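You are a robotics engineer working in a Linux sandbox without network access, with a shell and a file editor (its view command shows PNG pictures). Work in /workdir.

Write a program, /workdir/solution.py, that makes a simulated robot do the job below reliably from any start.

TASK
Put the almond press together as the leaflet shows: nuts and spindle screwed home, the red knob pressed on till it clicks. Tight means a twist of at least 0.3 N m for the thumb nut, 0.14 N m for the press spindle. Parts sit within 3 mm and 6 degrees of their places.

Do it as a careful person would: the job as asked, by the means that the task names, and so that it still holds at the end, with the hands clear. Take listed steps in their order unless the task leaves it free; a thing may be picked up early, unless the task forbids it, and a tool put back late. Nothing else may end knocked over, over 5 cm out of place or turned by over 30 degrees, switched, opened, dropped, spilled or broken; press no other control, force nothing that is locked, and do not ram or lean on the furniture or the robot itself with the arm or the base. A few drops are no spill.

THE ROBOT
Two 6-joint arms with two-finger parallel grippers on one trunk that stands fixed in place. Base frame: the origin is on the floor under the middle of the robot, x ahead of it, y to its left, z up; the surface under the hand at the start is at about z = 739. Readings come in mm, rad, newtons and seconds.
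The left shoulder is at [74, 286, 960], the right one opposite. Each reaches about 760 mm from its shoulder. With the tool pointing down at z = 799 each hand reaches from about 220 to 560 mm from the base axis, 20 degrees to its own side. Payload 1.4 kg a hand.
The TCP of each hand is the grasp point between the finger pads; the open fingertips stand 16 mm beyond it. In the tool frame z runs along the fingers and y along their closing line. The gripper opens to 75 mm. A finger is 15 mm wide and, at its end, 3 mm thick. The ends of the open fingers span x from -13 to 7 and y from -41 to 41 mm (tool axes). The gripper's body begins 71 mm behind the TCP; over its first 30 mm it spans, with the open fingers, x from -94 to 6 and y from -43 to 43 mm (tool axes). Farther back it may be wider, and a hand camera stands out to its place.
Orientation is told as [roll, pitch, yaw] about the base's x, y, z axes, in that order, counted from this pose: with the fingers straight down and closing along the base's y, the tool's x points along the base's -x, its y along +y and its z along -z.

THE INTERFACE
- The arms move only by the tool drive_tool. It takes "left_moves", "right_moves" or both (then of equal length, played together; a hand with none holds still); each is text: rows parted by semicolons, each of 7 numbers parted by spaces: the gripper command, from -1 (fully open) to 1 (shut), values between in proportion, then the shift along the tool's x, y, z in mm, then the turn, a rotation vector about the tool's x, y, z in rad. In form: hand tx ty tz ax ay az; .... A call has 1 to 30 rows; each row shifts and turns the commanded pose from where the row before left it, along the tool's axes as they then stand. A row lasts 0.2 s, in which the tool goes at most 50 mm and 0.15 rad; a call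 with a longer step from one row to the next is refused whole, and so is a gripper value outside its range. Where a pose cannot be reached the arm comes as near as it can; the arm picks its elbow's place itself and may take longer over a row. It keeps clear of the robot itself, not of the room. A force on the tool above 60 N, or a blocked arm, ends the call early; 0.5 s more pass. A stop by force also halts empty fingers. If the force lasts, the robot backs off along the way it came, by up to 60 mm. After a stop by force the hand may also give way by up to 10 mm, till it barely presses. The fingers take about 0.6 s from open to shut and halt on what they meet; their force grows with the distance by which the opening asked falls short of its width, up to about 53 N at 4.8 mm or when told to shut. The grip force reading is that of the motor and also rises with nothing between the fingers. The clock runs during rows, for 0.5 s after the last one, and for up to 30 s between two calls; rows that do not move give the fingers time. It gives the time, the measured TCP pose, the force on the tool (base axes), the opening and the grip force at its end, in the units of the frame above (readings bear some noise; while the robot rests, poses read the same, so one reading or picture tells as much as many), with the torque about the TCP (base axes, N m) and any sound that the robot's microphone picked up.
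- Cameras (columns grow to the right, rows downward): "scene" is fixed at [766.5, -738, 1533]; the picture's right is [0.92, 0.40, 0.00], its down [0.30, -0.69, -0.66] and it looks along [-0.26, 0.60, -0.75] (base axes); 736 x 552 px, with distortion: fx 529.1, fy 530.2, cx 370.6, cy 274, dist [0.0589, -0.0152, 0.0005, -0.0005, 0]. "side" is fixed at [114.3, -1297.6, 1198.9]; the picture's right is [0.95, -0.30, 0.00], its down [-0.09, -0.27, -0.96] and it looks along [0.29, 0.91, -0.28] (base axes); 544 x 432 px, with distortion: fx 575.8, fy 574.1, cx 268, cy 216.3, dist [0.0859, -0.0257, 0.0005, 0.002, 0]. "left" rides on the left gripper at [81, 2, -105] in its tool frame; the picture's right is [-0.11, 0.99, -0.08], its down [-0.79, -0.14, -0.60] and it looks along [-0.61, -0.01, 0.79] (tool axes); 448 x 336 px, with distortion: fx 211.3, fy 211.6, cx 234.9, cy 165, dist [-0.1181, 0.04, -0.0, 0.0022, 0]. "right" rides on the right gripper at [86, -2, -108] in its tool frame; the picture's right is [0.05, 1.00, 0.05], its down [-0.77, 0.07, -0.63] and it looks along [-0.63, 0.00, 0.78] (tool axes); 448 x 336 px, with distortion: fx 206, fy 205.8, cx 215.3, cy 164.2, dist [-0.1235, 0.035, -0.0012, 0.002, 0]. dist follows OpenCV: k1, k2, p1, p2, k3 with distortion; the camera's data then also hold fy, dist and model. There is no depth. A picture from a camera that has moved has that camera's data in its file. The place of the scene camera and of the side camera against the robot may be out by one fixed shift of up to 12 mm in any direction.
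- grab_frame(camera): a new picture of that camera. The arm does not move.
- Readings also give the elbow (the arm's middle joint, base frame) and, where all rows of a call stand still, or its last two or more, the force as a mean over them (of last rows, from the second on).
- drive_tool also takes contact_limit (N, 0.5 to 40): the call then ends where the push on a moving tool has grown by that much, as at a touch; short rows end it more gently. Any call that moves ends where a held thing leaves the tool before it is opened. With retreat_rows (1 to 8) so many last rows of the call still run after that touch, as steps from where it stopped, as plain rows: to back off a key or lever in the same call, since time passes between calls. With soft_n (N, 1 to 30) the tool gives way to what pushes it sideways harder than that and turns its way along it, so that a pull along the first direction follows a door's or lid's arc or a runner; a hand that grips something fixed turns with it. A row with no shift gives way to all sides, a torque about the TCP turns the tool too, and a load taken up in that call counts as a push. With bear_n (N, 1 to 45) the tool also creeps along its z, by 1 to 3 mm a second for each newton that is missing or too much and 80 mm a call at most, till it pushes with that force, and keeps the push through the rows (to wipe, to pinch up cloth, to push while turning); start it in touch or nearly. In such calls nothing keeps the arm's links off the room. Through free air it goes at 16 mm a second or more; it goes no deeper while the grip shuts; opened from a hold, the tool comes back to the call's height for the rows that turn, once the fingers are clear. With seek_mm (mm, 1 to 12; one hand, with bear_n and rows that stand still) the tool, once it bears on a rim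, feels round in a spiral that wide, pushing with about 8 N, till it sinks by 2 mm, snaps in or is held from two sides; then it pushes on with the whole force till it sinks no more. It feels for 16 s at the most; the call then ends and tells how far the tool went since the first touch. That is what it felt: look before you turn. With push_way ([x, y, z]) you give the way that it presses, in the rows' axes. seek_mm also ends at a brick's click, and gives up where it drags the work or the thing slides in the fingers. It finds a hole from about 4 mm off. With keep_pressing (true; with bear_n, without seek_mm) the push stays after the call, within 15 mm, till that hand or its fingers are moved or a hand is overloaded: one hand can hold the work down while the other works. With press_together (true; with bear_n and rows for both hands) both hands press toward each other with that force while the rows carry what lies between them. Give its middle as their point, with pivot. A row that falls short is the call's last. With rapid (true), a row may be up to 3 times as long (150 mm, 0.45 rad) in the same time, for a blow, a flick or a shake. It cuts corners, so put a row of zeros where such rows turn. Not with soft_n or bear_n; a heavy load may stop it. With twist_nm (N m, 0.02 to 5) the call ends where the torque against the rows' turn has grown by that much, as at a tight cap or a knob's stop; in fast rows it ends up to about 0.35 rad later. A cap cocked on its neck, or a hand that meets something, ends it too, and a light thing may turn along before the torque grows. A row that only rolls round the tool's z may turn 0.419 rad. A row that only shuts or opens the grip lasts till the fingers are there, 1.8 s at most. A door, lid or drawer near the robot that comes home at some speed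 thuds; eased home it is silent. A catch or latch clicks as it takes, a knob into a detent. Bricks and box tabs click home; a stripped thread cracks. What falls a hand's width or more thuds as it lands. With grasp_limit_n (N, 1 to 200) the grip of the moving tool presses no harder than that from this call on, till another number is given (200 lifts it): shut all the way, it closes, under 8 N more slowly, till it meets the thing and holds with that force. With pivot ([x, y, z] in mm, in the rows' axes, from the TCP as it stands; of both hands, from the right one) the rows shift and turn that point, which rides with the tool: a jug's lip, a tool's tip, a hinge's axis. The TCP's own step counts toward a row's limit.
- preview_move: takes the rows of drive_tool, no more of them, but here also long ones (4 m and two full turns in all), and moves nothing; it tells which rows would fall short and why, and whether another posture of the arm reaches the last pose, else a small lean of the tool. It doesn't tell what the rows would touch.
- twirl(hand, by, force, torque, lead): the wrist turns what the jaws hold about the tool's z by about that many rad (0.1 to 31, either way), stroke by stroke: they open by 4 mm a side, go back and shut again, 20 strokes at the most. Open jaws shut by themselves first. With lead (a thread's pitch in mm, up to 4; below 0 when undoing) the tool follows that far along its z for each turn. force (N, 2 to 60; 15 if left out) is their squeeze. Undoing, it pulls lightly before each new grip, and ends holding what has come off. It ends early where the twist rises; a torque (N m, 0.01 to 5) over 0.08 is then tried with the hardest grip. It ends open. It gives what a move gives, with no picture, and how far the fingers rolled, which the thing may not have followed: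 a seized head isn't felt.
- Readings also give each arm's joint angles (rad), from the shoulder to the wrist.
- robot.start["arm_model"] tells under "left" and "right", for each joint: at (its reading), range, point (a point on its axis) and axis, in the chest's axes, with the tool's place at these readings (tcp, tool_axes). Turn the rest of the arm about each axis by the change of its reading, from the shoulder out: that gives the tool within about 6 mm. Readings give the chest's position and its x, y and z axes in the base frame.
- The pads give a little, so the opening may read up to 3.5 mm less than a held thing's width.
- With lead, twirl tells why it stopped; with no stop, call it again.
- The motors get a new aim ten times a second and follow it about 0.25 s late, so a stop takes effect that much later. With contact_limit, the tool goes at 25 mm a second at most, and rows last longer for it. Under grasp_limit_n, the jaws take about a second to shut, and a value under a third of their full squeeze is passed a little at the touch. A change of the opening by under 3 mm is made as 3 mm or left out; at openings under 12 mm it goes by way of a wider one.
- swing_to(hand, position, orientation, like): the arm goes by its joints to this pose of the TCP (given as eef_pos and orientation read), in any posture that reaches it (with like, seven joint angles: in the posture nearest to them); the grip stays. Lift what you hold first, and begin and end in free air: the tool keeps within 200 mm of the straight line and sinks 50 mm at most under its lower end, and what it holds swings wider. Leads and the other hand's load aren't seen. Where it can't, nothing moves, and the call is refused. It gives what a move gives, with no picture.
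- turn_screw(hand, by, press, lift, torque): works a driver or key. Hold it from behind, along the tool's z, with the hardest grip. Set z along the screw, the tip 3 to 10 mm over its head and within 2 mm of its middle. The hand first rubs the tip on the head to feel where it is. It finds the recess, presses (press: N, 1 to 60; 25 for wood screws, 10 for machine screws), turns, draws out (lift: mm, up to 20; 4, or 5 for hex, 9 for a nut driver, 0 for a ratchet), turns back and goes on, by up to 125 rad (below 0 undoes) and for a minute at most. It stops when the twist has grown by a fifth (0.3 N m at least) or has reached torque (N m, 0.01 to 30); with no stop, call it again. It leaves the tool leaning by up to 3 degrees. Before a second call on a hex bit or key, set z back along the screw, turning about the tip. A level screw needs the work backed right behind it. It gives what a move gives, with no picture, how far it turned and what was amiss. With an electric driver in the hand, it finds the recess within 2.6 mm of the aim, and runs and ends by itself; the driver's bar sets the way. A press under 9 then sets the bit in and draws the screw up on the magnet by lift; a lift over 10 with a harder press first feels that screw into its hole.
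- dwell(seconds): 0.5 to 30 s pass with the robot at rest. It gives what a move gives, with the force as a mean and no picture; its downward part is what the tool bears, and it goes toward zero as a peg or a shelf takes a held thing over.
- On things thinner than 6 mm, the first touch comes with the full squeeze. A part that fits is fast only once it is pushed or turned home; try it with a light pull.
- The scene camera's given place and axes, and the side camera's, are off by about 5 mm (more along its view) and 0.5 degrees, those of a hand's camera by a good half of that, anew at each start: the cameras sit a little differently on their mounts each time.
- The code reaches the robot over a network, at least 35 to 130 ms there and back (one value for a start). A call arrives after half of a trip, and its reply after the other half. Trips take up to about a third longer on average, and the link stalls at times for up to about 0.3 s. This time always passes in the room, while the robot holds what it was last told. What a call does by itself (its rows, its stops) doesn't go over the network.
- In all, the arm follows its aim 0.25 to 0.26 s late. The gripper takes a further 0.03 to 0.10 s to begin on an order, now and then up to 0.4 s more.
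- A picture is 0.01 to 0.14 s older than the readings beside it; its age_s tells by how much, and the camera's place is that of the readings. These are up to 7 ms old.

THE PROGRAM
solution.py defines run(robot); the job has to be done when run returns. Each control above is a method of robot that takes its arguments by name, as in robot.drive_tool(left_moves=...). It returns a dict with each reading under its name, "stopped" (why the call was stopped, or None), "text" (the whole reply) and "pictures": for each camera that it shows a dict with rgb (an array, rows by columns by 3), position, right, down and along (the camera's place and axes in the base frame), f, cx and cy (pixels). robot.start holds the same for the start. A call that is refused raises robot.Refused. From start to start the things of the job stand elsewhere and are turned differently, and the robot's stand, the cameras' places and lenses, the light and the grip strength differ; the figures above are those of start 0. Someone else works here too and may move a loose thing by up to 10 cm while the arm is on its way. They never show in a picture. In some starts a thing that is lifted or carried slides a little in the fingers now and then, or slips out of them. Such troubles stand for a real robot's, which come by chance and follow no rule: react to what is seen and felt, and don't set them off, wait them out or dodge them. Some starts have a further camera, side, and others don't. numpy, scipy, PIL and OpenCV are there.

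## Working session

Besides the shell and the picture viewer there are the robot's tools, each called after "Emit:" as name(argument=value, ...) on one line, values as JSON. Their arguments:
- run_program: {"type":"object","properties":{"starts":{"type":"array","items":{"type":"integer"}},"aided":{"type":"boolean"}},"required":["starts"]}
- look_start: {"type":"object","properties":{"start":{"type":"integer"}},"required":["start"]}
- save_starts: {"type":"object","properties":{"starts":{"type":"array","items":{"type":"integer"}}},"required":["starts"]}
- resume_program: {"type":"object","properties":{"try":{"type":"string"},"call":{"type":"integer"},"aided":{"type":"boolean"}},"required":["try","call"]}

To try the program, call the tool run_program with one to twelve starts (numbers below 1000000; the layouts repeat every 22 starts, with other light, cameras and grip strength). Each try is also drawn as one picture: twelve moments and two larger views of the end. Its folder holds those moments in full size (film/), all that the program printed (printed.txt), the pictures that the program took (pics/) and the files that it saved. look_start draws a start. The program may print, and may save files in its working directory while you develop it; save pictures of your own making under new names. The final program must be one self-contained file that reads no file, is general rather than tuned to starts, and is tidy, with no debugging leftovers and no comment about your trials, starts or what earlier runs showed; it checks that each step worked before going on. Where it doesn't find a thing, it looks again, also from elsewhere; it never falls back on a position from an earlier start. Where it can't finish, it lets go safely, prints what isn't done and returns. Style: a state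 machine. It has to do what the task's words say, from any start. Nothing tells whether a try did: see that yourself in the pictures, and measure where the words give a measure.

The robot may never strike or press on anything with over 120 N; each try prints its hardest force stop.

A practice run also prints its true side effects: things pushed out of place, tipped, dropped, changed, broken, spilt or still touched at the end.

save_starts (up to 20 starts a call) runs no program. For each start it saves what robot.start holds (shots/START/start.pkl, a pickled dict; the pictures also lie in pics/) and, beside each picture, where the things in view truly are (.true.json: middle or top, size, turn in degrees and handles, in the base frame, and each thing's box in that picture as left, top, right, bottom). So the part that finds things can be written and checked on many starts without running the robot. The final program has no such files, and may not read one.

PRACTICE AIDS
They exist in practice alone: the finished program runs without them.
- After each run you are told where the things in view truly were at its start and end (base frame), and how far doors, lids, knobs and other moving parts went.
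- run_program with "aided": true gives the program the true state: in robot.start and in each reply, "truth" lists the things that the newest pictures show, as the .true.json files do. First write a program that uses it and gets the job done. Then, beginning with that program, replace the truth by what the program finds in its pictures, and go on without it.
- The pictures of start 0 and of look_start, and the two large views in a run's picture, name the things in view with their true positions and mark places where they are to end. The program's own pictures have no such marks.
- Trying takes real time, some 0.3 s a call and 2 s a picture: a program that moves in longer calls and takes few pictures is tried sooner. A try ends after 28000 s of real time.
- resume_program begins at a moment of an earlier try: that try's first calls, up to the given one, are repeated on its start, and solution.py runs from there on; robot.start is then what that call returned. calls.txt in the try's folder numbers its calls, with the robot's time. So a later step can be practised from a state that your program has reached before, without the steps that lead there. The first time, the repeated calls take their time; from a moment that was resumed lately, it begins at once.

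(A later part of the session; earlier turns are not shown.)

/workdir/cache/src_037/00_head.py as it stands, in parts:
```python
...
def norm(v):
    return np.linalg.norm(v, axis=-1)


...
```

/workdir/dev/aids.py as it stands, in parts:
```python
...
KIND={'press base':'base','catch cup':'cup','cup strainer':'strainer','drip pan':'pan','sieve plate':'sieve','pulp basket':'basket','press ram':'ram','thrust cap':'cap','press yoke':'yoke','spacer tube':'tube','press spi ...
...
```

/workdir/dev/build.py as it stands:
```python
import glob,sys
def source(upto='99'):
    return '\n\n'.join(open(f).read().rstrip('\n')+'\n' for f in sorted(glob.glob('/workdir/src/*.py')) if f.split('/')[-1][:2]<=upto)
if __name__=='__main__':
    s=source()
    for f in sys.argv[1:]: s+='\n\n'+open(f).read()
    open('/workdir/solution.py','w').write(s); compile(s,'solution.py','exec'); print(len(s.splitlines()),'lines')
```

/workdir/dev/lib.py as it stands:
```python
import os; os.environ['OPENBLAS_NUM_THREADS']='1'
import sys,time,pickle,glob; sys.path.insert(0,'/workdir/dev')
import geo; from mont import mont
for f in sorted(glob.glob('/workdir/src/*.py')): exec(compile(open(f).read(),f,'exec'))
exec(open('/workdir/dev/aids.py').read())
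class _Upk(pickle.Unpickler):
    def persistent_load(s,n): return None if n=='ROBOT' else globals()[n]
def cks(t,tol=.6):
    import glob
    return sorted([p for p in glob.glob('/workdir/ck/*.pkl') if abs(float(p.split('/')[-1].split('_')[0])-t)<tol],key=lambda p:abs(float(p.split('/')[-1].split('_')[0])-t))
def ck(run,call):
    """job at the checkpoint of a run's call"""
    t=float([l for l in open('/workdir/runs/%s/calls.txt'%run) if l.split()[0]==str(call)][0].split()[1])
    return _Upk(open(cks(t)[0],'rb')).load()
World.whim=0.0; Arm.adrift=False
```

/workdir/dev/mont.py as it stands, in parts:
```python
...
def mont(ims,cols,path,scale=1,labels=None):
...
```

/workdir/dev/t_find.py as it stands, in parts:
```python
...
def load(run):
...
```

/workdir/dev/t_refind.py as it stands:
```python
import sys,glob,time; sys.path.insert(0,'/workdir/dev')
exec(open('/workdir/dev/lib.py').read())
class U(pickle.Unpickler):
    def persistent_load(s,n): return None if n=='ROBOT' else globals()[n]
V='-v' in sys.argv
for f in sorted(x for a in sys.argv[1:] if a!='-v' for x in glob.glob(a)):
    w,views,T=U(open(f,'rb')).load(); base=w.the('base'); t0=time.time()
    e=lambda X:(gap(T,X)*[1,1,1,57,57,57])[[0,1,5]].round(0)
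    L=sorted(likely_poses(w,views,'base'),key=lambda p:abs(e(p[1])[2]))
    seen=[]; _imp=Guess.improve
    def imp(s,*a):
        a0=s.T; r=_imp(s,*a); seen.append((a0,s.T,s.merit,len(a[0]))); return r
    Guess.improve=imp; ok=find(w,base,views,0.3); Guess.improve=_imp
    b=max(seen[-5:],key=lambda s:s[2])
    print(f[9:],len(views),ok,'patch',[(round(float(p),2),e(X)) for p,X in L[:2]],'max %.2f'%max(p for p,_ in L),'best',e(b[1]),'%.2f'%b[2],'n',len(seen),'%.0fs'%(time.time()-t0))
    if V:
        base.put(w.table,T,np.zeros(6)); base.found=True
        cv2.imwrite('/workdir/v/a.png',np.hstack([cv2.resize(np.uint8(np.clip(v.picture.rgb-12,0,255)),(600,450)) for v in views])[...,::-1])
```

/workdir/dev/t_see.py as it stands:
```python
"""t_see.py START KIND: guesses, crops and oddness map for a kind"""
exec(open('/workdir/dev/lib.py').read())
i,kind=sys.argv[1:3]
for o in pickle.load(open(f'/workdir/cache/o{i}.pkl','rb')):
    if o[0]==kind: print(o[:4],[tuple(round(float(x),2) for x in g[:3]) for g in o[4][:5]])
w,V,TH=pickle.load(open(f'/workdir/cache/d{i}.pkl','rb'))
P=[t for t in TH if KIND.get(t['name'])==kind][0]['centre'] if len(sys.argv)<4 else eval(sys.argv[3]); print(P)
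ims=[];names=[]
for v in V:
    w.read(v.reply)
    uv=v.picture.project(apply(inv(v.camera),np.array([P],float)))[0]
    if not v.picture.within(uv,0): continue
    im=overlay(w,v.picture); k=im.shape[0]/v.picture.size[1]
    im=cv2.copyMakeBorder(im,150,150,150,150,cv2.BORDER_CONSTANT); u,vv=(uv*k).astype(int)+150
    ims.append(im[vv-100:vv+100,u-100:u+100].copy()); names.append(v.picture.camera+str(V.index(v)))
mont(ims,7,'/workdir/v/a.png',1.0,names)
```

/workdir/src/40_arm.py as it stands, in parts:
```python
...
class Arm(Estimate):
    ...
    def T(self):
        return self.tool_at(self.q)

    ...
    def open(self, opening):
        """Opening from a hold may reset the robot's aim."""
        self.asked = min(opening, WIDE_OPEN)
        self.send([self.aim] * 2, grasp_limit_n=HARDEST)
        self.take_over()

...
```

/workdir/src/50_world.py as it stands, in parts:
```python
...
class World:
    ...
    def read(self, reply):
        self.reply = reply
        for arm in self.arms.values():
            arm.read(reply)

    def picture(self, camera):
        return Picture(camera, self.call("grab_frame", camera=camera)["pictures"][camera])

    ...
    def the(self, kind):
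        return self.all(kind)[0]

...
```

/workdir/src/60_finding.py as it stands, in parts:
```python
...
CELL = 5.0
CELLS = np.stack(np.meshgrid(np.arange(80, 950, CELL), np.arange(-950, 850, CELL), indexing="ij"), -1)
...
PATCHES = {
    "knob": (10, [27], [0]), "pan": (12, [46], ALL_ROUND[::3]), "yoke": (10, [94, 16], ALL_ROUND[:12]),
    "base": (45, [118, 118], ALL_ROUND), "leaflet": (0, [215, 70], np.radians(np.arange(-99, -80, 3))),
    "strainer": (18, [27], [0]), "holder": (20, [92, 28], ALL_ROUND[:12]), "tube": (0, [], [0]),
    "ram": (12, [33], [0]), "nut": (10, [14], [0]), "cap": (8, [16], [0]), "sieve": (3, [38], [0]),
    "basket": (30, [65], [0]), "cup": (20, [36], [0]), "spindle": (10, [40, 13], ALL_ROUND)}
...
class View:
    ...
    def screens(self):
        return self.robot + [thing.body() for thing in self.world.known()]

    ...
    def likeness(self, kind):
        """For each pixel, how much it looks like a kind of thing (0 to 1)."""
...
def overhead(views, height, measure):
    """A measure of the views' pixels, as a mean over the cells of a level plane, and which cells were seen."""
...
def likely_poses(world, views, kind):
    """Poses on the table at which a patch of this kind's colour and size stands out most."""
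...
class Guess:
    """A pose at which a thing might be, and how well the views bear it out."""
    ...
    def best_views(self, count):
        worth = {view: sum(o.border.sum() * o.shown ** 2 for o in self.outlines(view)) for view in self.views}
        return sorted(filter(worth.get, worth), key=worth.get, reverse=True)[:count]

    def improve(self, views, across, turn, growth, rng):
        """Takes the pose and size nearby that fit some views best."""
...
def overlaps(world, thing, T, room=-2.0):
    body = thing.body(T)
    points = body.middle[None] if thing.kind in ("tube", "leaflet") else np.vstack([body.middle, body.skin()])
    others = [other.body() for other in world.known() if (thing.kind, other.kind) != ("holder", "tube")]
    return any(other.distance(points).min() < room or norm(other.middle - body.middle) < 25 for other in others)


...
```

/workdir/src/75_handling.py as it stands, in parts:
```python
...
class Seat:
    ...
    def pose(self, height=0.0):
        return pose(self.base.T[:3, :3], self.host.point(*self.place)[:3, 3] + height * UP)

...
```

```bash
cd /workdir; cat src/80_arranging.py src/82_raking.py
```

```text
# ---------------------------------------------------------------- making room and bringing things within reach

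FINISHED_PRESS = [*SHAPES["base"][:2], Round(MESH, 49, BLOCK_Z, 135, at=(0, AXIS_Y)),
                  box(GREEN, (-94, 94), (AXIS_Y - 16, AXIS_Y + 16), (BLOCK_Z, ROD_Z)),
                  Round(STEEL, 14, ROD_Z, 265, at=(0, AXIS_Y))]
THREADS = np.array([(0, AXIS_Y, 0), (-ROD_X, AXIS_Y, 0), (ROD_X, AXIS_Y, 0)])
BASE_CORNERS = np.array([(x, y, 0) for x in (-95, 95) for y in (-95, 95)])
ELBOW_ROOM = np.vstack([BASE_CORNERS, [(x, -168, 0) for x in (-15, 15)]])  # with the hand that brings the cup


def site_margins(world, sites):
    """By how many mm the base, at each of some poses, has its threads under an upright hand, stands on the table,
    and keeps off the robot's stand."""
    threads, corners, room = (apply(sites, world.size * points) for points in (THREADS, BASE_CORNERS, ELBOW_ROOM))
    reach = np.array([arm.reach(threads) for arm in world.arms.values()])
    turnable = np.minimum([395, 430, 430] - reach, reach - 200).max(0)
    return np.array([turnable.min(-1), world.top.inside(corners).min(-1) + 48, room[..., 0].min(-1) - 175])


def off_line(points, a, b):
    """Level distance of points from the line between two others."""
    points, way = (points - a)[..., :2], (b - a)[:2]
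    return norm(points - np.clip(points @ way / (way @ way), 0, 1)[..., None] * way)


def lane_gaps(base, sites, points):
    """How near the base comes to some points, by stage of its straight way and by site."""
    places = apply(inv(base.T), points)[:, :2]
    ways = np.linspace(0, 1, 12)[:, None, None] * apply(inv(base.T), sites[:, :3, 3])[:, :2]
    return abs(places - ways[:, :, None]).max(-1) - 95 * base.scale.value[0]


def choose_site(world, stuck=()):
    """Where the base is best drawn to, and the parts that are in its way. Those that are `stuck` have to stay."""
    base = world.the("base")
    begun, built_up = world.the("cup").seat, any(tube.seat for tube in world.all("tube"))
    if built_up or (begun and site_margins(world, base.T).min() > -25):
        return base.T, []
    spots = CELLS[::3, ::3].reshape(-1, 2)
    sites = pose(base.T[:3, :3], np.column_stack([spots, np.full(len(spots), base.at[2])]))
    sites = np.concatenate([some[site_margins(world, some).min(0) > least]
                            for some, least in ((base.T[None], 0), (sites, 15))])
    threads, ways = apply(sites, THREADS), norm(sites[:, :3, 3] - base.at)
    far_reach = np.max([arm.reach(threads[:, 0]) for arm in world.arms.values()], axis=0)
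    costs, in_way = 0.003 * ways + 3.0 * (ways > 0) + 0.012 * np.maximum(far_reach - 440, 0), {}
    costs += np.maximum([60, 48, 35] - site_margins(world, sites).T, 0) @ [0.025, 0.05, 0.03]
    for thing in world.known():
        if thing.kind not in ("base", "tube") and not thing.seat:
            skin = thing.body().skin()
            gaps = lane_gaps(base, sites, skin).min(-1)
            blocks = (gaps < np.minimum(gaps[0] - 1, 22)).any(0)
            if thing.kind in HOLDS and thing not in stuck:
                arm = min(world.arms.values(), key=lambda arm: arm.reach(skin).min())
                under_arm = off_line(threads, SHOULDER[arm.side], thing.at).min(-1) < np.where(ways > 0, 105, 85)
                costs += blocks + 0.5 * np.clip(1 - gaps[-1] / 70, 0, 1) + 6 * under_arm * (arm.reach(skin).min() > 660)
                in_way[thing] = blocks
            else:
                costs += 30 * blocks + 2 * np.clip(1 - gaps[-1] / 90, 0, 1)
    if not len(costs) or costs.min() > 30:
        raise Trouble("there is no place for the base within reach")
    return sites[costs.argmin()], [thing for thing, blocks in in_way.items() if blocks[costs.argmin()]]


def free_places(world, thing, arms, site, count):
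    """Poses on the table for a thing, in reach, with room about them and off the base's way; and their drawbacks."""
    base, cells = world.the("base"), CELLS[:140:2, ::2]
    points = np.column_stack([cells.reshape(-1, 2), np.full(cells[..., 0].size, world.level + 8)])
    others = [other.body() for other in world.known() if other is not thing]
    room = np.min([lane_gaps(base, site[None], points).min((0, 1)) - 10, world.top.inside(points) + 20,
                   points[:, 0] - 160, *(other.distance(points) for other in others)], axis=0)
    handy = np.any([abs(arm.reach(points) - 400) < 150 for arm in arms], axis=0)
    spots = world.rng.permutation(points[(room > 35) & handy])[:12 * count]
    places = pose(rz(world.rng.uniform(0, 2 * PI, len(spots))), spots - 8 * UP) @ resting(thing.kind)
    index = np.rint((apply(places, thing.body(np.eye(4)).skin())[..., :2] - cells[0, 0]) / (2 * CELL)).astype(int)
    gaps = room[np.ravel_multi_index(index.T, cells.shape[:2], mode="clip")].min(0)
    order = np.argsort(-np.minimum(gaps, 45), kind="stable")[:count]
    order = order[gaps[order] > 15]
    drawbacks = 20 / np.clip(gaps, 1, 80) + 0.0005 * norm(spots - thing.at) + 0.003 * np.maximum(abs(spots[:, 1]), 500)
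    return places[order], drawbacks[order]


def spare_places(arm):
    """Poses at which the held thing may be got rid of."""
    return free_places(arm.world, arm.held, [arm], arm.world.the("base").T, 300)[0]


def plan_relay(world, ways, site, seat=None):
    """A plan to take a thing, and a pose to set it down at from which it can go on to its seat; or None."""
    thing, takers = ways.thing, [arm for arm, efforts in zip(ways.arms, ways.taking) if efforts.min() < np.inf]
    count = 30 if len(ways.turns) > 1 else 40 if thing.kind == "pan" else 400
    places, drawbacks = free_places(world, thing, takers, site, count)
    if not len(places):
        return None
    there = ways.efforts(places[:, None] @ ways.turns, 35, [Body(FINISHED_PRESS, site, world.size)]).min(2)
    bringing = (ways.taking.min(1)[:, None] + there).min((0, 2))
    onward = (there + (ways.fitting(seat)[:, None] if seat else 0)).min((0, 2))
    best = (bringing + np.minimum(onward, 30 + 0.01 * norm(places[:, :3, 3] - site[:3, 3])) + drawbacks).argmin()
    plan = ways.plan(there[:, best])
    return plan and (plan, places[best])


def handles(world):
    """Grips on the base's pins and rods: the tool's pose in its frame, the width held, and how readily it tips."""
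    size = world.size
    for toward, tilt in () if world.the("cup").seat else itertools.product((-PI / 2, PI / 2), TILTS):
        yield grip_pose(size * np.array([0, -18.9, BLOCK_Z + 0.7]), toward, tilt), 34.2, 0.0
    for rod, toward, tilt, height in itertools.product(THREADS[1:], ALL_ROUND, TILTS, (6, 25, 45, 65, 85)):
        yield grip_pose(size * (rod + (BLOCK_Z + height) * UP), toward, tilt), 7.6, 2.5 + 0.06 * height


def cramped(arm, poses):
    """Whether the aim, which runs ahead of a hand that pulls inward, would put its camera into the robot's stand."""
    aims = np.nan_to_num(arm.solve(poses)) + [0, 0, 0.05, 0.3, 0, 0]
    return STAND.distance((arm.tool_at(aims) @ arm.camera.value)[:, :3, 3]) < 45


def plan_drag(world, site):
    """The arm, the grip, its width, the room above it and where the base gets to: its site or part of the way."""
    base, plans = world.the("base"), []
    poses, widths, drawbacks = (np.array(column) for column in zip(*handles(world)))
    way = gap(base.T, site)
    for arm, width in itertools.product(world.arms.values(), set(widths)):
        rise, some = 30 if width > 20 else 70, poses[widths == width]
        taking = drawbacks[widths == width] + effort(Space(arm, alone=True), base.T @ some, rise, width + 18)
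        for share in (share for share in (1, 0.75, 0.55, 0.35) if share == 1 or share * norm(way) > 50):
            end = nudge(base.T, share * way)
            space = Space(arm, but=[base], extra=[base.body(end)], alone=True)
            costs = taking + effort(space, end @ some, rise, width + 18) + 2 * cramped(arm, end @ some)
            plans.append((costs.min() + (share < 1) + 2 * (1 - share), arm, some[costs.argmin()], width, rise, end))
    cost, *plan = min(plans, key=lambda plan: plan[0])
    if cost == np.inf:
        raise Trouble("neither hand can take hold of the base")
    return plan


def haul(arm, end):
    """Slides the gripped base along. Lest it tip, the pull is aimed at its foot, and steps are short while it lags."""
    world, base, pull, length = arm.world, arm.world.the("base"), 3.0, 5.0
    grip, height = inv(base.T) @ arm.T, arm.T[2, 3]
    for _ in range(25):
        way, level = gap(base.T, end) * [1, 1, 0, 0, 0, 1], pose((base.T @ grip)[:3, :3], [*arm.T[:2, 3], height])
        if arm.T[2, 3] > height + 12:
            arm.follow(arm.line(level, 15.0), wrench=np.zeros(6))
            break
        if norm(way[:3]) < 12:
            break
        along, length = unit(way[:3]), min(length, norm(way[:3]) - 4)
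        goal = nudge(level, np.array([*length * along, 0, 0, np.clip(way[5], -0.003 * length, 0.003 * length)]))
        torque = np.cross((world.level - height) / 1000 * UP, pull * along)
        arm.follow(arm.line(goal, 30.0), wrench=np.array([*pull * (along - 0.2 * UP), *torque]))
        moved = gap(level, arm.T) * [1, 1, 0, 0, 0, 0]
        lag = length - moved[:3] @ along
        pull = min(pull + 0.3 * max(lag + 3, 0), 14.5)
        length = np.clip(length * (2 if lag < 2 else 1 if lag < 5 else 0.5), 5, 45)
        base.correct(moved)
        if norm(moved) > 6:
            base.loosen(base.play(arm.T[:3, 3], flat(2, 0.15)))
            measure(world, ["scene"], [base])
    arm.relax()


def drag(world, site):
    """Draws the base over the table toward its site."""
    base = world.the("base")
    arm, grip, width, rise, end = plan_drag(world, site)
    make_way(arm)
    arm.asked = WIDE_OPEN
    travel(arm, arm.solve(shift(z=rise) @ base.T @ grip))
    if still_there(world, arm.side, base):
        arm.asked = width + 18
        grasp(arm, base.T @ grip, rise - 8, width * world.size, HARDEST)
        haul(arm, end)
        arm.open(width + 18)
        withdraw(arm, rise)
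        if still_there(world, arm.side, base):
            return
    search(world, base)
# ---------------------------------------------------------------- drawing in what lies too far off to grip

# Where a fingertip may be laid on a part: the ends of a line in the part's axes, how high its top is above them,
# and by how much (rad) it turns when pulled a mm across that line there.
BACKS = {"yoke": ([(-85, 0, 0), (85, 0, 0)], 12.5, [-0.004, 0.004]),
         "spindle": ([(0, 0, 14), (0, 0, 40)], 4, [0.01, 0.007]),
         **{kind: (np.zeros((2, 3)), top, [0, 0]) for kind, top in
            (("knob", 14.5), ("cap", 12.5), ("nut", 15.5), ("sieve", 19.8))}}
FINGERTIP = np.array([0.5, 0.0, 14.0])
BEARING_DOWN = 4.0  # N

Pull = collections.namedtuple("Pull", "cost arm tool way outcome")


def pulls(arm, thing, count):
    """Random pulls at a thing: the tool's first pose, its way and the thing's last pose."""
    world, outward = arm.world, bearing(thing.at - SHOULDER[arm.side])
    draw = functools.partial(world.rng.uniform, size=count)
    ends, top, rates = BACKS[thing.kind]
    (first, last), shares = apply(thing.T, world.size * np.array(ends)), draw(0, 1)
    spots, bearings = first + shares[:, None] * (last - first) + world.size * top * UP, draw(-PI, PI)
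    if thing.kind == "spindle":
        spots += 8 * heading(outward)
        bearings = bearing(last - first) + PI * (bearings > 0) + draw(-0.15, 0.15)
    ways = draw(30, 110)[:, None] * rz(bearings)[:, :, 0]
    turns = rz(np.interp(shares, [0, 1], rates) * np.cross(unit(last - first), ways)[:, 2])
    R = hand_axes(outward + draw(-0.4, 0.4), draw(0.2, 1.05), np.sign(draw(-1, 1)) * draw(1.3, 1.6))
    return pose(R, spots - R @ FINGERTIP), ways, pose(turns, spots + ways) @ pose(p=-spots) @ thing.T


def remoteness(thing, places):
    """How far out a wrist has to go for a thing at some poses. For a long thing the hand can lean only along it."""
    middles = apply(places, [[0, 0, 62.5 * (thing.kind == "spindle")]])[:, 0]
    outward = np.array([(middles - shoulder) * [1, 1, 0] for shoulder in SHOULDER.values()])
    along = places[:, :3, 0] if thing.kind == "yoke" else unit(outward)
    return (norm(outward) - 150 * abs((unit(outward) * along).sum(-1))).min(0)


def plan_pulls(arm, thing):
    """The pulls that an arm can make with nothing in its way."""
    body, space = Body(SHAPES[thing.kind], thing.T, arm.world.size), Space(arm, but=[thing], alone=True)
    tools, ways, outcomes = pulls(arm, thing, 12000)
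    q = arm.solve(np.array([pose(p=way) @ tools for way in (5 * UP, ways / 2, ways, 30 * UP)]))
    far, (far_now,) = (np.maximum(remoteness(thing, places), 440) for places in (outcomes, thing.T[None]))
    able = np.flatnonzero(roomy(arm, q).all(0) & (far <= far_now))[:800]
    if not len(able):
        return []
    middles, radii = arm.balls(q[:, able].reshape(-1, 6), 0.0)
    floor = (middles[..., 2] - radii)[:, radii > 9].min(1) - space.level
    clear = np.minimum(space.gaps(middles, radii, table=False), floor).reshape(4, -1).min(0)
    fouls = (body.distance(np.vstack(middles[:len(able)])).reshape(-1, len(radii)) < radii).any(1)
    skin = thing.body(np.eye(4)).skin()
    now, then = apply(thing.T, skin)[None], apply(outcomes[able], skin)
    room = [space.gaps(points, np.zeros(len(skin)), table=False) for points in (now, (now + then) / 2, then)]
    costs = 0.03 * far[able] + 30 / np.clip(clear, 1, 25) + 60 / np.maximum(room[2], 1) + 1 / q[0, able, 2]
    free = ~fouls & (clear > 7) & (np.minimum(room[1], room[2]) > min(room[0][0] - 1, 15))
    return [Pull(cost, arm, tools[i], ways[i], outcomes[i]) for cost, i in zip(costs[free], able[free])]


def best_pull(world, ways):
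    """Of the pulls at a thing, the one after which it is most easily gripped."""
    thing = ways.thing
    plans = sorted((plan for arm in world.arms.values() if thing.kind in BACKS for plan in plan_pulls(arm, thing)),
                   key=lambda plan: plan.cost)
    if not plans:
        raise Trouble(f"the {thing.kind} is out of reach")
    plans = plans[:5] + plans[5::1 + len(plans) // 20]
    efforts = ways.efforts(np.array([plan.outcome for plan in plans])[:, None] @ ways.turns, 35).min((0, 2, 3))
    return plans[(np.minimum(efforts, 5) + [plan.cost for plan in plans]).argmin()]


def draw_in(world, thing, plan):
    """Lays the shut fingertips on a thing and slides it to a handier place."""
    arm, planned = plan.arm, thing.T
    make_way(arm)
    arm.asked = WIDE_OPEN
    travel(arm, arm.solve(shift(z=30) @ plan.tool))
    if still_there(world, arm.side, thing):
        T, outcome = (thing.T @ inv(planned) @ T for T in (plan.tool, plan.outcome))
        wrench = np.array([*BEARING_DOWN * (0.4 * unit(plan.way) - UP), 0, 0, 0])
        arm.shut(HARDEST)
        arm.move(shift(z=8) @ T, speed=25.0, within=3.0)
        arm.follow(arm.line(T, 8.0), wrench=wrench * [0, 0, 1, 0, 0, 0])
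        arm.follow(arm.through([pose(p=share * plan.way) @ T for share in eased(28)]), wrench=wrench)
        withdraw(arm, 35)
        thing.put(world.table, outcome, np.zeros(6))
    search(world, thing)
```

```bash
cd /workdir; while pgrep -f t_find.py >/dev/null; do sleep 5; done; wc -l /tmp/find_all.txt; grep -v "missing \[\] wrong \[\]" /tmp/find_all.txt; cat > /tmp/t.py <<'E'
exec(open('/workdir/dev/lib.py').read())
R=[]
for f in sorted(glob.glob('/workdir/cache/o*.pkl')):
    O=[o for o in pickle.load(open(f,'rb')) if o[0]=='base']
    if len(O)>1 or O[0][4][0][0]>30: print(f.split('/')[-1],[(o[1],o[3],[tuple(round(float(x),2) for x in g[:3]) for g in o[4][:1]]) for o in O])
E
python3 /tmp/t.py
```

```text
64 /tmp/find_all.txt
166 25s ds 0.003 z -2.9 err [-0. -3.] [0.9 0.7] leaf [nan nan] 0.98 0.45 missing ['basket'] wrong [] top 7 275 755
o115.pkl [(0.42, False, [(10.53, 0.27, 0.32)]), (0.36, True, [(1.62, 0.4, 0.33)])]
o117.pkl [(0.42, False, [(10.47, 0.22, 0.4)]), (0.36, True, [(2.13, 0.41, 0.38)])]
o119.pkl [(0.42, False, [(1.2, 0.21, 0.35)]), (0.36, True, [(6.62, 0.33, 0.32)])]
o12.pkl [(0.42, False, [(16.33, 0.26, 0.19)]), (0.36, True, [(2.43, 0.28, 0.27)])]
o125.pkl [(0.42, False, [(18.25, 0.23, 0.31)]), (0.36, True, [(6.07, 0.37, 0.3)])]
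o14.pkl [(0.42, False, [(24.38, 0.17, 0.38)]), (0.36, True, [(8.0, 0.35, 0.32)])]
o168.pkl [(0.42, False, [(4.48, 0.07, 0.24)]), (0.36, True, [(4.58, 0.31, 0.2)])]
o19.pkl [(0.42, True, [(48.09, 0.35, 0.23)])]
o330.pkl [(0.42, False, [(8.0, 0.26, 0.28)]), (0.36, True, [(3.05, 0.33, 0.34)])]
o331.pkl [(0.42, True, [(30.59, 0.36, 0.47)])]
o337.pkl [(0.42, False, [(3.49, 0.18, 0.46)]), (0.36, True, [(1.08, 0.4, 0.47)])]
o6.pkl [(0.42, True, [(31.29, 0.28, 0.38)])]
o9.pkl [(0.42, False, [(36.38, 0.08, 0.13)]), (0.36, True, [(12.11, 0.37, 0.27)])]
o95.pkl [(0.42, False, [(5.74, 0.15, 0.39)]), (0.36, True, [(5.04, 0.36, 0.32)])]
```

```bash
cd /workdir; python3 dev/t_refind.py 'runs/039*/refind*.pkl' 2>&1 | cut -c1-220; python3 dev/t_see.py 166 basket
```

```text
start156/refind11.pkl 3 True patch [(0.33, array([21.,  3., -5.])), (0.22, array([56., -2., -5.]))] max 0.33 best [-0.  0. -0.] 0.57 n 78 5s
start156/refind2.pkl 3 True patch [(0.31, array([18.,  2., -4.])), (0.22, array([53.,  7., -4.]))] max 0.31 best [0. 0. 1.] 0.61 n 78 8s
start156/refind4.pkl 3 True patch [(0.29, array([24., -3., -5.])), (0.22, array([-11.,  -8.,  -5.]))] max 0.32 best [ 1. -1. -0.] 0.57 n 78 6s
start156/refind7.pkl 3 True patch [(0.32, array([26., -3., -5.])), (0.25, array([-9., -8., -5.]))] max 0.32 best [ 1.  0. -0.] 0.50 n 78 5s
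start158/refind11.pkl 3 True patch [(0.38, array([5., 0., 4.])), (0.28, array([40., -5.,  4.]))] max 0.38 best [-2.  7.  2.] 0.62 n 78 6s
start158/refind2.pkl 3 True patch [(0.27, array([-2., -2.,  1.])), (0.22, array([ 33., -12.,   1.]))] max 0.27 best [-0.  0. -0.] 0.56 n 78 8s
start158/refind4.pkl 3 True patch [(0.31, array([ 8., -2.,  2.])), (0.27, array([ 43., -12.,   2.]))] max 0.31 best [1. 0. 0.] 0.58 n 78 7s
start158/refind7.pkl 3 True patch [(0.39, array([13., -7.,  2.])), (0.28, array([ 48., -17.,   2.]))] max 0.39 best [ 1. -0.  1.] 0.53 n 78 5s
start20/refind11.pkl 3 True patch [(0.35, array([ 9., -9., -1.])), (0.24, array([44., -9., -1.]))] max 0.35 best [0. 2. 0.] 0.58 n 78 5s
start20/refind2.pkl 3 True patch [(0.29, array([ 15., -15.,  -0.])), (0.26, array([15., 20., -0.]))] max 0.29 best [-0. -0.  1.] 0.53 n 78 8s
start20/refind4.pkl 3 True patch [(0.26, array([15., 15., -1.])), (0.23, array([ 10., -20.,  -1.]))] max 0.27 best [ 0. -0.  0.] 0.51 n 78 6s
start20/refind7.pkl 3 True patch [(0.32, array([15., -9., -2.])), (0.23, array([15., 26., -2.]))] max 0.32 best [1. 1. 0.] 0.49 n 78 5s
start21/refind11.pkl 3 True patch [(0.41, array([13.,  8.,  3.])), (0.28, array([13., 43.,  3.]))] max 0.42 best [ 0.  0. -0.] 0.62 n 78 5s
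start21/refind2.pkl 3 True patch [(0.37, array([19., 13.,  3.])), (0.27, array([19., 48.,  3.]))] max 0.38 best [1. 0. 0.] 0.65 n 78 8s
start21/refind4.pkl 3 True patch [(0.38, array([18.,  8.,  3.])), (0.28, array([18., 43.,  3.]))] max 0.39 best [-0.  1.  0.] 0.60 n 78 7s
start21/refind7.pkl 3 True patch [(0.39, array([13., -2.,  3.])), (0.33, array([13., 33.,  3.]))] max 0.40 best [-0.  0.  1.] 0.53 n 78 5s
('basket', 0.36, 11, False) [(553.45, 0.11, 0.12), (545.95, 0.1, 0.12), (549.41, 0.1, 0.12), (542.6, 0.05, 0.12), (567.39, 0.02, 0.08)]
('basket', 0.26, 11, False) [(560.55, 0.16, 0.04), (554.04, 0.11, 0.04), (553.57, 0.08, 0.04), (599.83, 0.05, 0.04), (566.51, 0.03, 0.04)]
[596.0, 470.0, 770.0]
```

View /workdir/v/a.png

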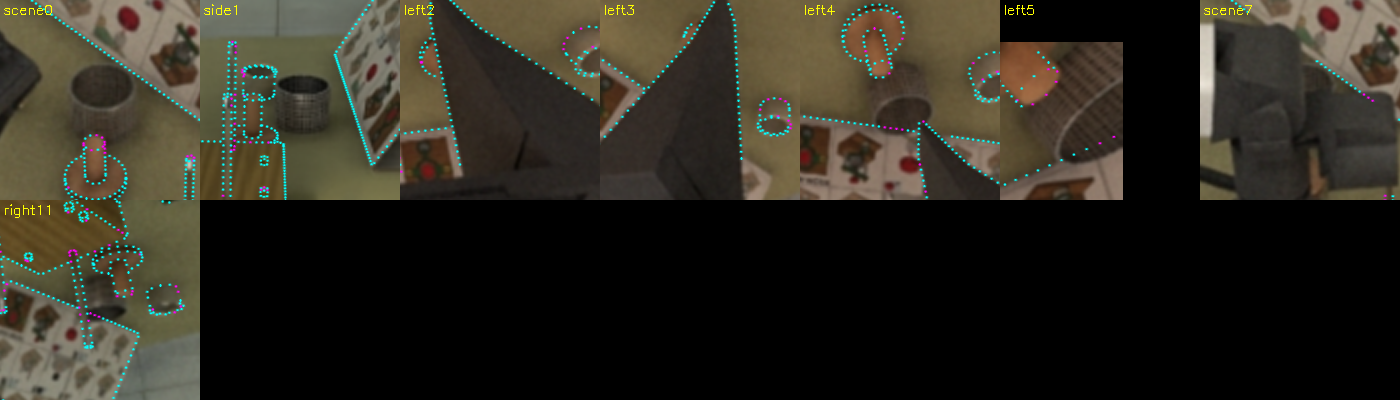

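```bash
cd /workdir; cat > /tmp/t.py <<'E'
exec(open('/workdir/dev/lib.py').read())
ims=[];names=[]
for i in sys.argv[2:]:
    kind=sys.argv[1]
    w,V,TH=pickle.load(open(f'/workdir/cache/d{i}.pkl','rb')); V=[v for v in V if v.picture.camera!='side']
    b=w.the(kind); b.found=False
    t=[t for t in TH if KIND.get(t['name'])==kind][0]; T=pose(p=[*t['centre'][:2],w.level])
    for v in V: v.known=v.screens()
    L=list(likely_poses(w,V,kind))
    print(i,'overlap',overlaps(w,b,T),'cands',[(round(float(p),2),round(norm(X[:2,3]-T[:2,3]))) for p,X in L],'true merit %.2f'%Guess(b,T,V).improve(Guess(b,T,V).best_views(6),4,0,0,w.rng).merit)
    like,seen=overhead(V,PATCHES[kind][0],lambda v:v.likeness(kind))
    im=np.dstack([like*255]*3).astype(np.uint8); im[~seen]=(0,0,90)
    c=((T[:2,3]-CELLS[0,0])/CELL).astype(int); cv2.circle(im,(int(c[1]),int(c[0])),1,(255,0,0),-1)
    ims.append(im[::-1,::-1].copy()); names.append(i)
mont(ims,3,'/workdir/v/a.png',1.3,names)
E
cp /tmp/t.py dev/t_patch.py; python3 dev/t_patch.py basket 166 342 168
```

```text
166 overlap False cands [(0.06, 622), (0.06, 5), (0.04, 565), (0.03, 632), (0.02, 569), (0.02, 777), (0.01, 638), (0.01, 393)] true merit 0.44
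342 overlap False cands [(0.16, 16), (0.12, 187), (0.09, 48), (0.09, 376), (0.08, 189), (0.08, 375), (0.06, 305), (0.06, 28)] true merit 0.48
168 overlap False cands [(0.2, 25), (0.1, 887), (0.1, 249), (0.1, 60), (0.09, 551), (0.07, 890), (0.07, 19), (0.05, 309)] true merit 0.60
```

View /workdir/v/a.png

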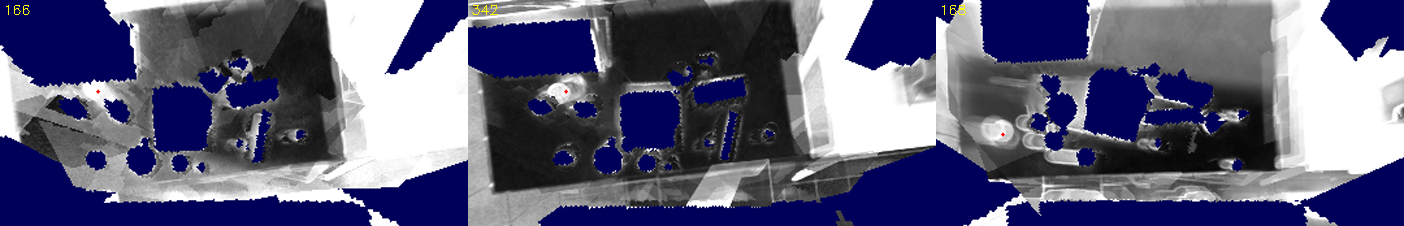

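```bash
cd /workdir; python3 dev/build.py; python3 dev/lint.py; cp solution.py cache/solution_050.py; ls runs/*/dev.log | wc -l; grep -il "slip\|left the\|leaves the" runs/*/dev.log; grep -ih "slip\|left the\|leaves the\|thud" runs/*/dev.log | cut -c1-170 | head -20
```

```text
2743 lines
unused local edges eye
2743 lines; over 120: 0 over 125: 0 over 130: 0 max 120
61
runs/018_start28/dev.log
runs/023_start101/dev.log
runs/023_start89/dev.log
runs/023_start98/dev.log
runs/023_start99/dev.log
runs/026_start104/dev.log
runs/026_start107/dev.log
runs/027_start112/dev.log
runs/027_start117/dev.log
runs/028_start117/dev.log
runs/029_start114/dev.log
runs/029_start118/dev.log
runs/030_start118/dev.log
runs/035_start125/dev.log
runs/035_start127/dev.log
runs/037_start124/dev.log
runs/037_start128/dev.log
runs/037_start140/dev.log
runs/039_start156/dev.log
runs/039_start21/dev.log
runs/047_start166/dev.log
 564  1270  [drive_tool] stopped in row 25 (right hand): the held thing left the tool; the commanded pose is now the measured one
<run_path>.Trouble: the right arm stopped: stopped in row 25 (right hand): the held thing left the tool; the commanded pose is now the measured one
 117   297 [drive_tool] stopped in row 11 (left hand): the held thing left the tool; the commanded pose is now the measured one
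 118   298 > recover TROUBLE the left arm stopped: stopped in row 11 (left hand): the held thing left the tool; the commanded pose is now the measured one
 149   368 [drive_tool] stopped in row 6 (right hand): the held thing left the tool; the commanded pose is now the measured one
 150   369 > recover TROUBLE the right arm stopped: stopped in row 6 (right hand): the held thing left the tool; the commanded pose is now the measured one
 676  1512  [drive_tool] stopped in row 29 (left hand): the held thing left the tool; the commanded pose is now the measured one
 695  1570  [drive_tool] stopped in row 29 (left hand): the held thing left the tool; the commanded pose is now the measured one
 841  1920  [drive_tool] stopped in row 30 (left hand): the held thing left the tool; the commanded pose is now the measured one
 849  1941  [drive_tool] stopped in row 4 (left hand): the held thing left the tool; the commanded pose is now the measured one
 857  1960  [drive_tool] stopped in row 17 (left hand): the held thing left the tool; the commanded pose is now the measured one
 864  1976  [drive_tool] stopped in row 22 (left hand): the held thing left the tool; the commanded pose is now the measured one
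 871  1991  [drive_tool] stopped in row 19 (left hand): the held thing left the tool; the commanded pose is now the measured one
 878  2008  [drive_tool] stopped in row 25 (left hand): the held thing left the tool; the commanded pose is now the measured one
 885  2024  [drive_tool] stopped in row 18 (left hand): the held thing left the tool; the commanded pose is now the measured one
 892  2038  [drive_tool] stopped in row 14 (left hand): the held thing left the tool; the commanded pose is now the measured one
 899  2052  [drive_tool] stopped in row 14 (left hand): the held thing left the tool; the commanded pose is now the measured one
 906  2066  [drive_tool] stopped in row 14 (left hand): the held thing left the tool; the commanded pose is now the measured one
 913  2080  [drive_tool] stopped in row 14 (left hand): the held thing left the tool; the commanded pose is now the measured one
 920  2093  [drive_tool] stopped in row 13 (left hand): the held thing left the tool; the commanded pose is now the measured one
```

Emit:
run_program(starts=[171,172,173,174])

```text
start 171: the program ran to its end; ended at 1594 s after 974 calls; force stops 0; side effects: ap yoke is still touched; picture: runs/050_start171/film.png
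truly, at the start (base frame, mm): press base middle [516.0, 206.0, 843.0], turned -53.0 degrees; catch cup middle [302.0, 232.0, 758.0], turned 150.0 degrees; cup strainer middle [351.0, -60.0, 752.0], turned -147.0 degrees; drip pan middle [413.0, 437.0, 751.0], turned -82.0 degrees; sieve plate middle [514.0, 685.0, 750.0], turned -159.0 degrees; pulp basket middle [369.0, 591.0, 769.0], turned -61.0 degrees; press ram middle [583.0, 453.0, 773.0], turned 42.0 degrees; thrust cap middle [257.0, 451.0, 746.0], turned -14.0 degrees; press yoke middle [738.0, -28.0, 750.0], turned -69.0 degrees; spacer tube middle [569.0, -33.0, 797.0], turned -84.0 degrees; spacer tube middle [586.0, -95.0, 797.0], turned -34.0 degrees; press spindle middle [411.0, -142.0, 751.0], turned -164.0 degrees; press knob middle [514.0, -305.0, 747.0], turned 3.0 degrees; thumb nut middle [346.0, 295.0, 748.0], turned -144.0 degrees; thumb nut middle [407.0, -25.0, 748.0], turned -60.0 degrees
truly, at the end (base frame, mm): press base middle [405.0, 316.0, 843.0], turned -85.0 degrees; catch cup middle [344.0, 311.0, 780.0], turned -175.0 degrees; cup strainer middle [345.0, 312.0, 796.0], turned -131.0 degrees; drip pan middle [421.0, 318.0, 826.0], turned -86.0 degrees; sieve plate middle [440.0, 320.0, 828.0], turned -175.0 degrees; pulp basket middle [440.0, 319.0, 853.0], turned -136.0 degrees; press ram middle [439.0, 320.0, 857.0], turned 86.0 degrees; thrust cap middle [439.0, 319.0, 889.0], turned -100.0 degrees; press yoke middle [243.0, 425.0, 1047.0], turned 33.0 degrees; spacer tube middle [448.0, 242.0, 866.0], turned -54.0 degrees; spacer tube middle [434.0, 397.0, 866.0], turned -5.0 degrees; press spindle middle [411.0, -142.0, 751.0], turned -164.0 degrees; press knob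 middle [514.0, -305.0, 747.0], turned 3.0 degrees; thumb nut middle [348.0, 30.0, 748.0], turned -164.0 degrees; thumb nut middle [407.0, -25.0, 748.0], turned -60.0 degrees
Not fitted: yoke, nut, nut, spindle, knob. Last trouble: the yoke cannot be set down as it is held.

start 172: the program ran to its end; ended at 1834 s after 966 calls; force stops 0; side effects: none; picture: runs/050_start172/film.png
truly, at the start (base frame, mm): press base middle [392.0, -71.0, 831.0], turned -172.0 degrees; catch cup middle [240.0, 127.0, 751.0], turned 77.0 degrees; cup strainer middle [234.0, -32.0, 745.0], turned 32.0 degrees; drip pan middle [572.0, 56.0, 744.0], turned -169.0 degrees; sieve plate middle [314.0, 350.0, 743.0], turned -144.0 degrees; pulp basket middle [345.0, -304.0, 761.0], turned 71.0 degrees; press ram middle [489.0, 181.0, 765.0], turned 21.0 degrees; thrust cap middle [527.0, -553.0, 740.0], turned 36.0 degrees; press yoke middle [414.0, -475.0, 743.0], turned 95.0 degrees; spacer tube middle [637.0, -384.0, 787.0], turned -27.0 degrees; spacer tube middle [631.0, -444.0, 787.0], turned 8.0 degrees; press spindle middle [354.0, -522.0, 744.0], turned -159.0 degrees; press knob middle [506.0, -321.0, 741.0], turned 103.0 degrees; thumb nut middle [477.0, -201.0, 741.0], turned 69.0 degrees; thumb nut middle [431.0, -604.0, 741.0], turned -147.0 degrees
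truly, at the end (base frame, mm): press base middle [310.0, -55.0, 831.0], turned -161.0 degrees; catch cup middle [292.0, 1.0, 772.0], turned -174.0 degrees; cup strainer middle [293.0, 1.0, 787.0], turned -79.0 degrees; drip pan middle [315.0, -67.0, 815.0], turned -161.0 degrees; sieve plate middle [321.0, -85.0, 817.0], turned 115.0 degrees; pulp basket middle [321.0, -85.0, 840.0], turned 141.0 degrees; press ram middle [321.0, -86.0, 844.0], turned -11.0 degrees; thrust cap middle [320.0, -87.0, 874.0], turned 105.0 degrees; press yoke middle [321.0, -85.0, 912.0], turned -161.0 degrees; spacer tube middle [252.0, -109.0, 853.0], turned 27.0 degrees; spacer tube middle [390.0, -62.0, 853.0], turned 53.0 degrees; press spindle middle [321.0, -85.0, 922.0], turned 129.0 degrees; press knob middle [321.0, -85.0, 958.0], turned 143.0 degrees; thumb nut middle [252.0, -110.0, 923.0], turned -52.0 degrees; thumb nut middle [390.0, -62.0, 923.0], turned 134.0 degrees

start 173: the program ran to its end; ended at 2056 s after 1063 calls; force stops 0; side effects: none; picture: runs/050_start173/film.png
truly, at the start (base frame, mm): press base middle [554.0, 200.0, 842.0], turned -152.0 degrees; catch cup middle [220.0, 524.0, 762.0], turned 169.0 degrees; cup strainer middle [366.0, -254.0, 757.0], turned -105.0 degrees; drip pan middle [479.0, 436.0, 756.0], turned 145.0 degrees; sieve plate middle [353.0, 518.0, 754.0], turned -66.0 degrees; pulp basket middle [460.0, 658.0, 772.0], turned -73.0 degrees; press ram middle [383.0, 366.0, 776.0], turned 111.0 degrees; thrust cap middle [333.0, -65.0, 751.0], turned 154.0 degrees; press yoke middle [348.0, 64.0, 754.0], turned 117.0 degrees; spacer tube middle [543.0, 7.0, 798.0], turned -178.0 degrees; spacer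 tube middle [537.0, -53.0, 798.0], turned 19.0 degrees; press spindle middle [733.0, 29.0, 755.0], turned 59.0 degrees; press knob middle [349.0, 675.0, 752.0], turned -131.0 degrees; thumb nut middle [489.0, -294.0, 752.0], turned -127.0 degrees; thumb nut middle [395.0, -106.0, 752.0], turned -123.0 degrees; spindle holder middle [537.0, -53.0, 758.0], turned -96.0 degrees
truly, at the end (base frame, mm): press base middle [366.0, 407.0, 842.0], turned -135.0 degrees; catch cup middle [326.0, 449.0, 783.0], turned -95.0 degrees; cup strainer middle [325.0, 449.0, 798.0], turned -71.0 degrees; drip pan middle [376.0, 398.0, 826.0], turned -135.0 degrees; sieve plate middle [389.0, 384.0, 828.0], turned -132.0 degrees; pulp basket middle [389.0, 384.0, 851.0], turned -88.0 degrees; press ram middle [389.0, 384.0, 855.0], turned 96.0 degrees; thrust cap middle [389.0, 384.0, 885.0], turned -141.0 degrees; press yoke middle [389.0, 384.0, 922.0], turned -135.0 degrees; spacer tube middle [442.0, 436.0, 864.0], turned -138.0 degrees; spacer tube middle [338.0, 333.0, 864.0], turned 60.0 degrees; press spindle middle [389.0, 384.0, 933.0], turned 75.0 degrees; press knob middle [389.0, 384.0, 969.0], turned -166.0 degrees; thumb nut middle [441.0, 436.0, 934.0], turned -90.0 degrees; thumb nut middle [338.0, 333.0, 934.0], turned -139.0 degrees

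start 174: the program ran to its end; ended at 1972 s after 1032 calls; force stops 0; side effects: none; picture: runs/050_start174/film.png
truly, at the start (base frame, mm): press base middle [391.0, -140.0, 829.0], turned 2.0 degrees; catch cup middle [378.0, 227.0, 751.0], turned 126.0 degrees; cup strainer middle [517.0, -554.0, 745.0], turned 97.0 degrees; drip pan middle [438.0, 92.0, 744.0], turned -63.0 degrees; sieve plate middle [419.0, -420.0, 743.0], turned -142.0 degrees; pulp basket middle [526.0, 237.0, 761.0], turned 18.0 degrees; press ram middle [658.0, -56.0, 764.0], turned 45.0 degrees; thrust cap middle [648.0, -134.0, 739.0], turned -72.0 degrees; press yoke middle [506.0, -395.0, 743.0], turned -71.0 degrees; spacer tube middle [577.0, -356.0, 786.0], turned -81.0 degrees; spacer tube middle [615.0, -402.0, 786.0], turned -26.0 degrees; press spindle middle [419.0, -315.0, 743.0], turned -113.0 degrees; press knob middle [280.0, 342.0, 740.0], turned 125.0 degrees; thumb nut middle [568.0, -262.0, 741.0], turned 50.0 degrees; thumb nut middle [265.0, 203.0, 741.0], turned 84.0 degrees
truly, at the end (base frame, mm): press base middle [358.0, -127.0, 829.0], turned -1.0 degrees; catch cup middle [358.0, -185.0, 771.0], turned 55.0 degrees; cup strainer middle [359.0, -184.0, 786.0], turned -154.0 degrees; drip pan middle [359.0, -113.0, 813.0], turned -1.0 degrees; sieve plate middle [359.0, -94.0, 816.0], turned -52.0 degrees; pulp basket middle [359.0, -94.0, 838.0], turned -14.0 degrees; press ram middle [359.0, -94.0, 842.0], turned 88.0 degrees; thrust cap middle [359.0, -94.0, 872.0], turned -53.0 degrees; press yoke middle [360.0, -95.0, 909.0], turned -1.0 degrees; spacer tube middle [287.0, -92.0, 851.0], turned -63.0 degrees; spacer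 tube middle [431.0, -97.0, 851.0], turned 8.0 degrees; press spindle middle [360.0, -95.0, 919.0], turned -173.0 degrees; press knob middle [360.0, -95.0, 955.0], turned 4.0 degrees; thumb nut middle [287.0, -93.0, 920.0], turned 151.0 degrees; thumb nut middle [431.0, -96.0, 920.0], turned 109.0 degrees
```

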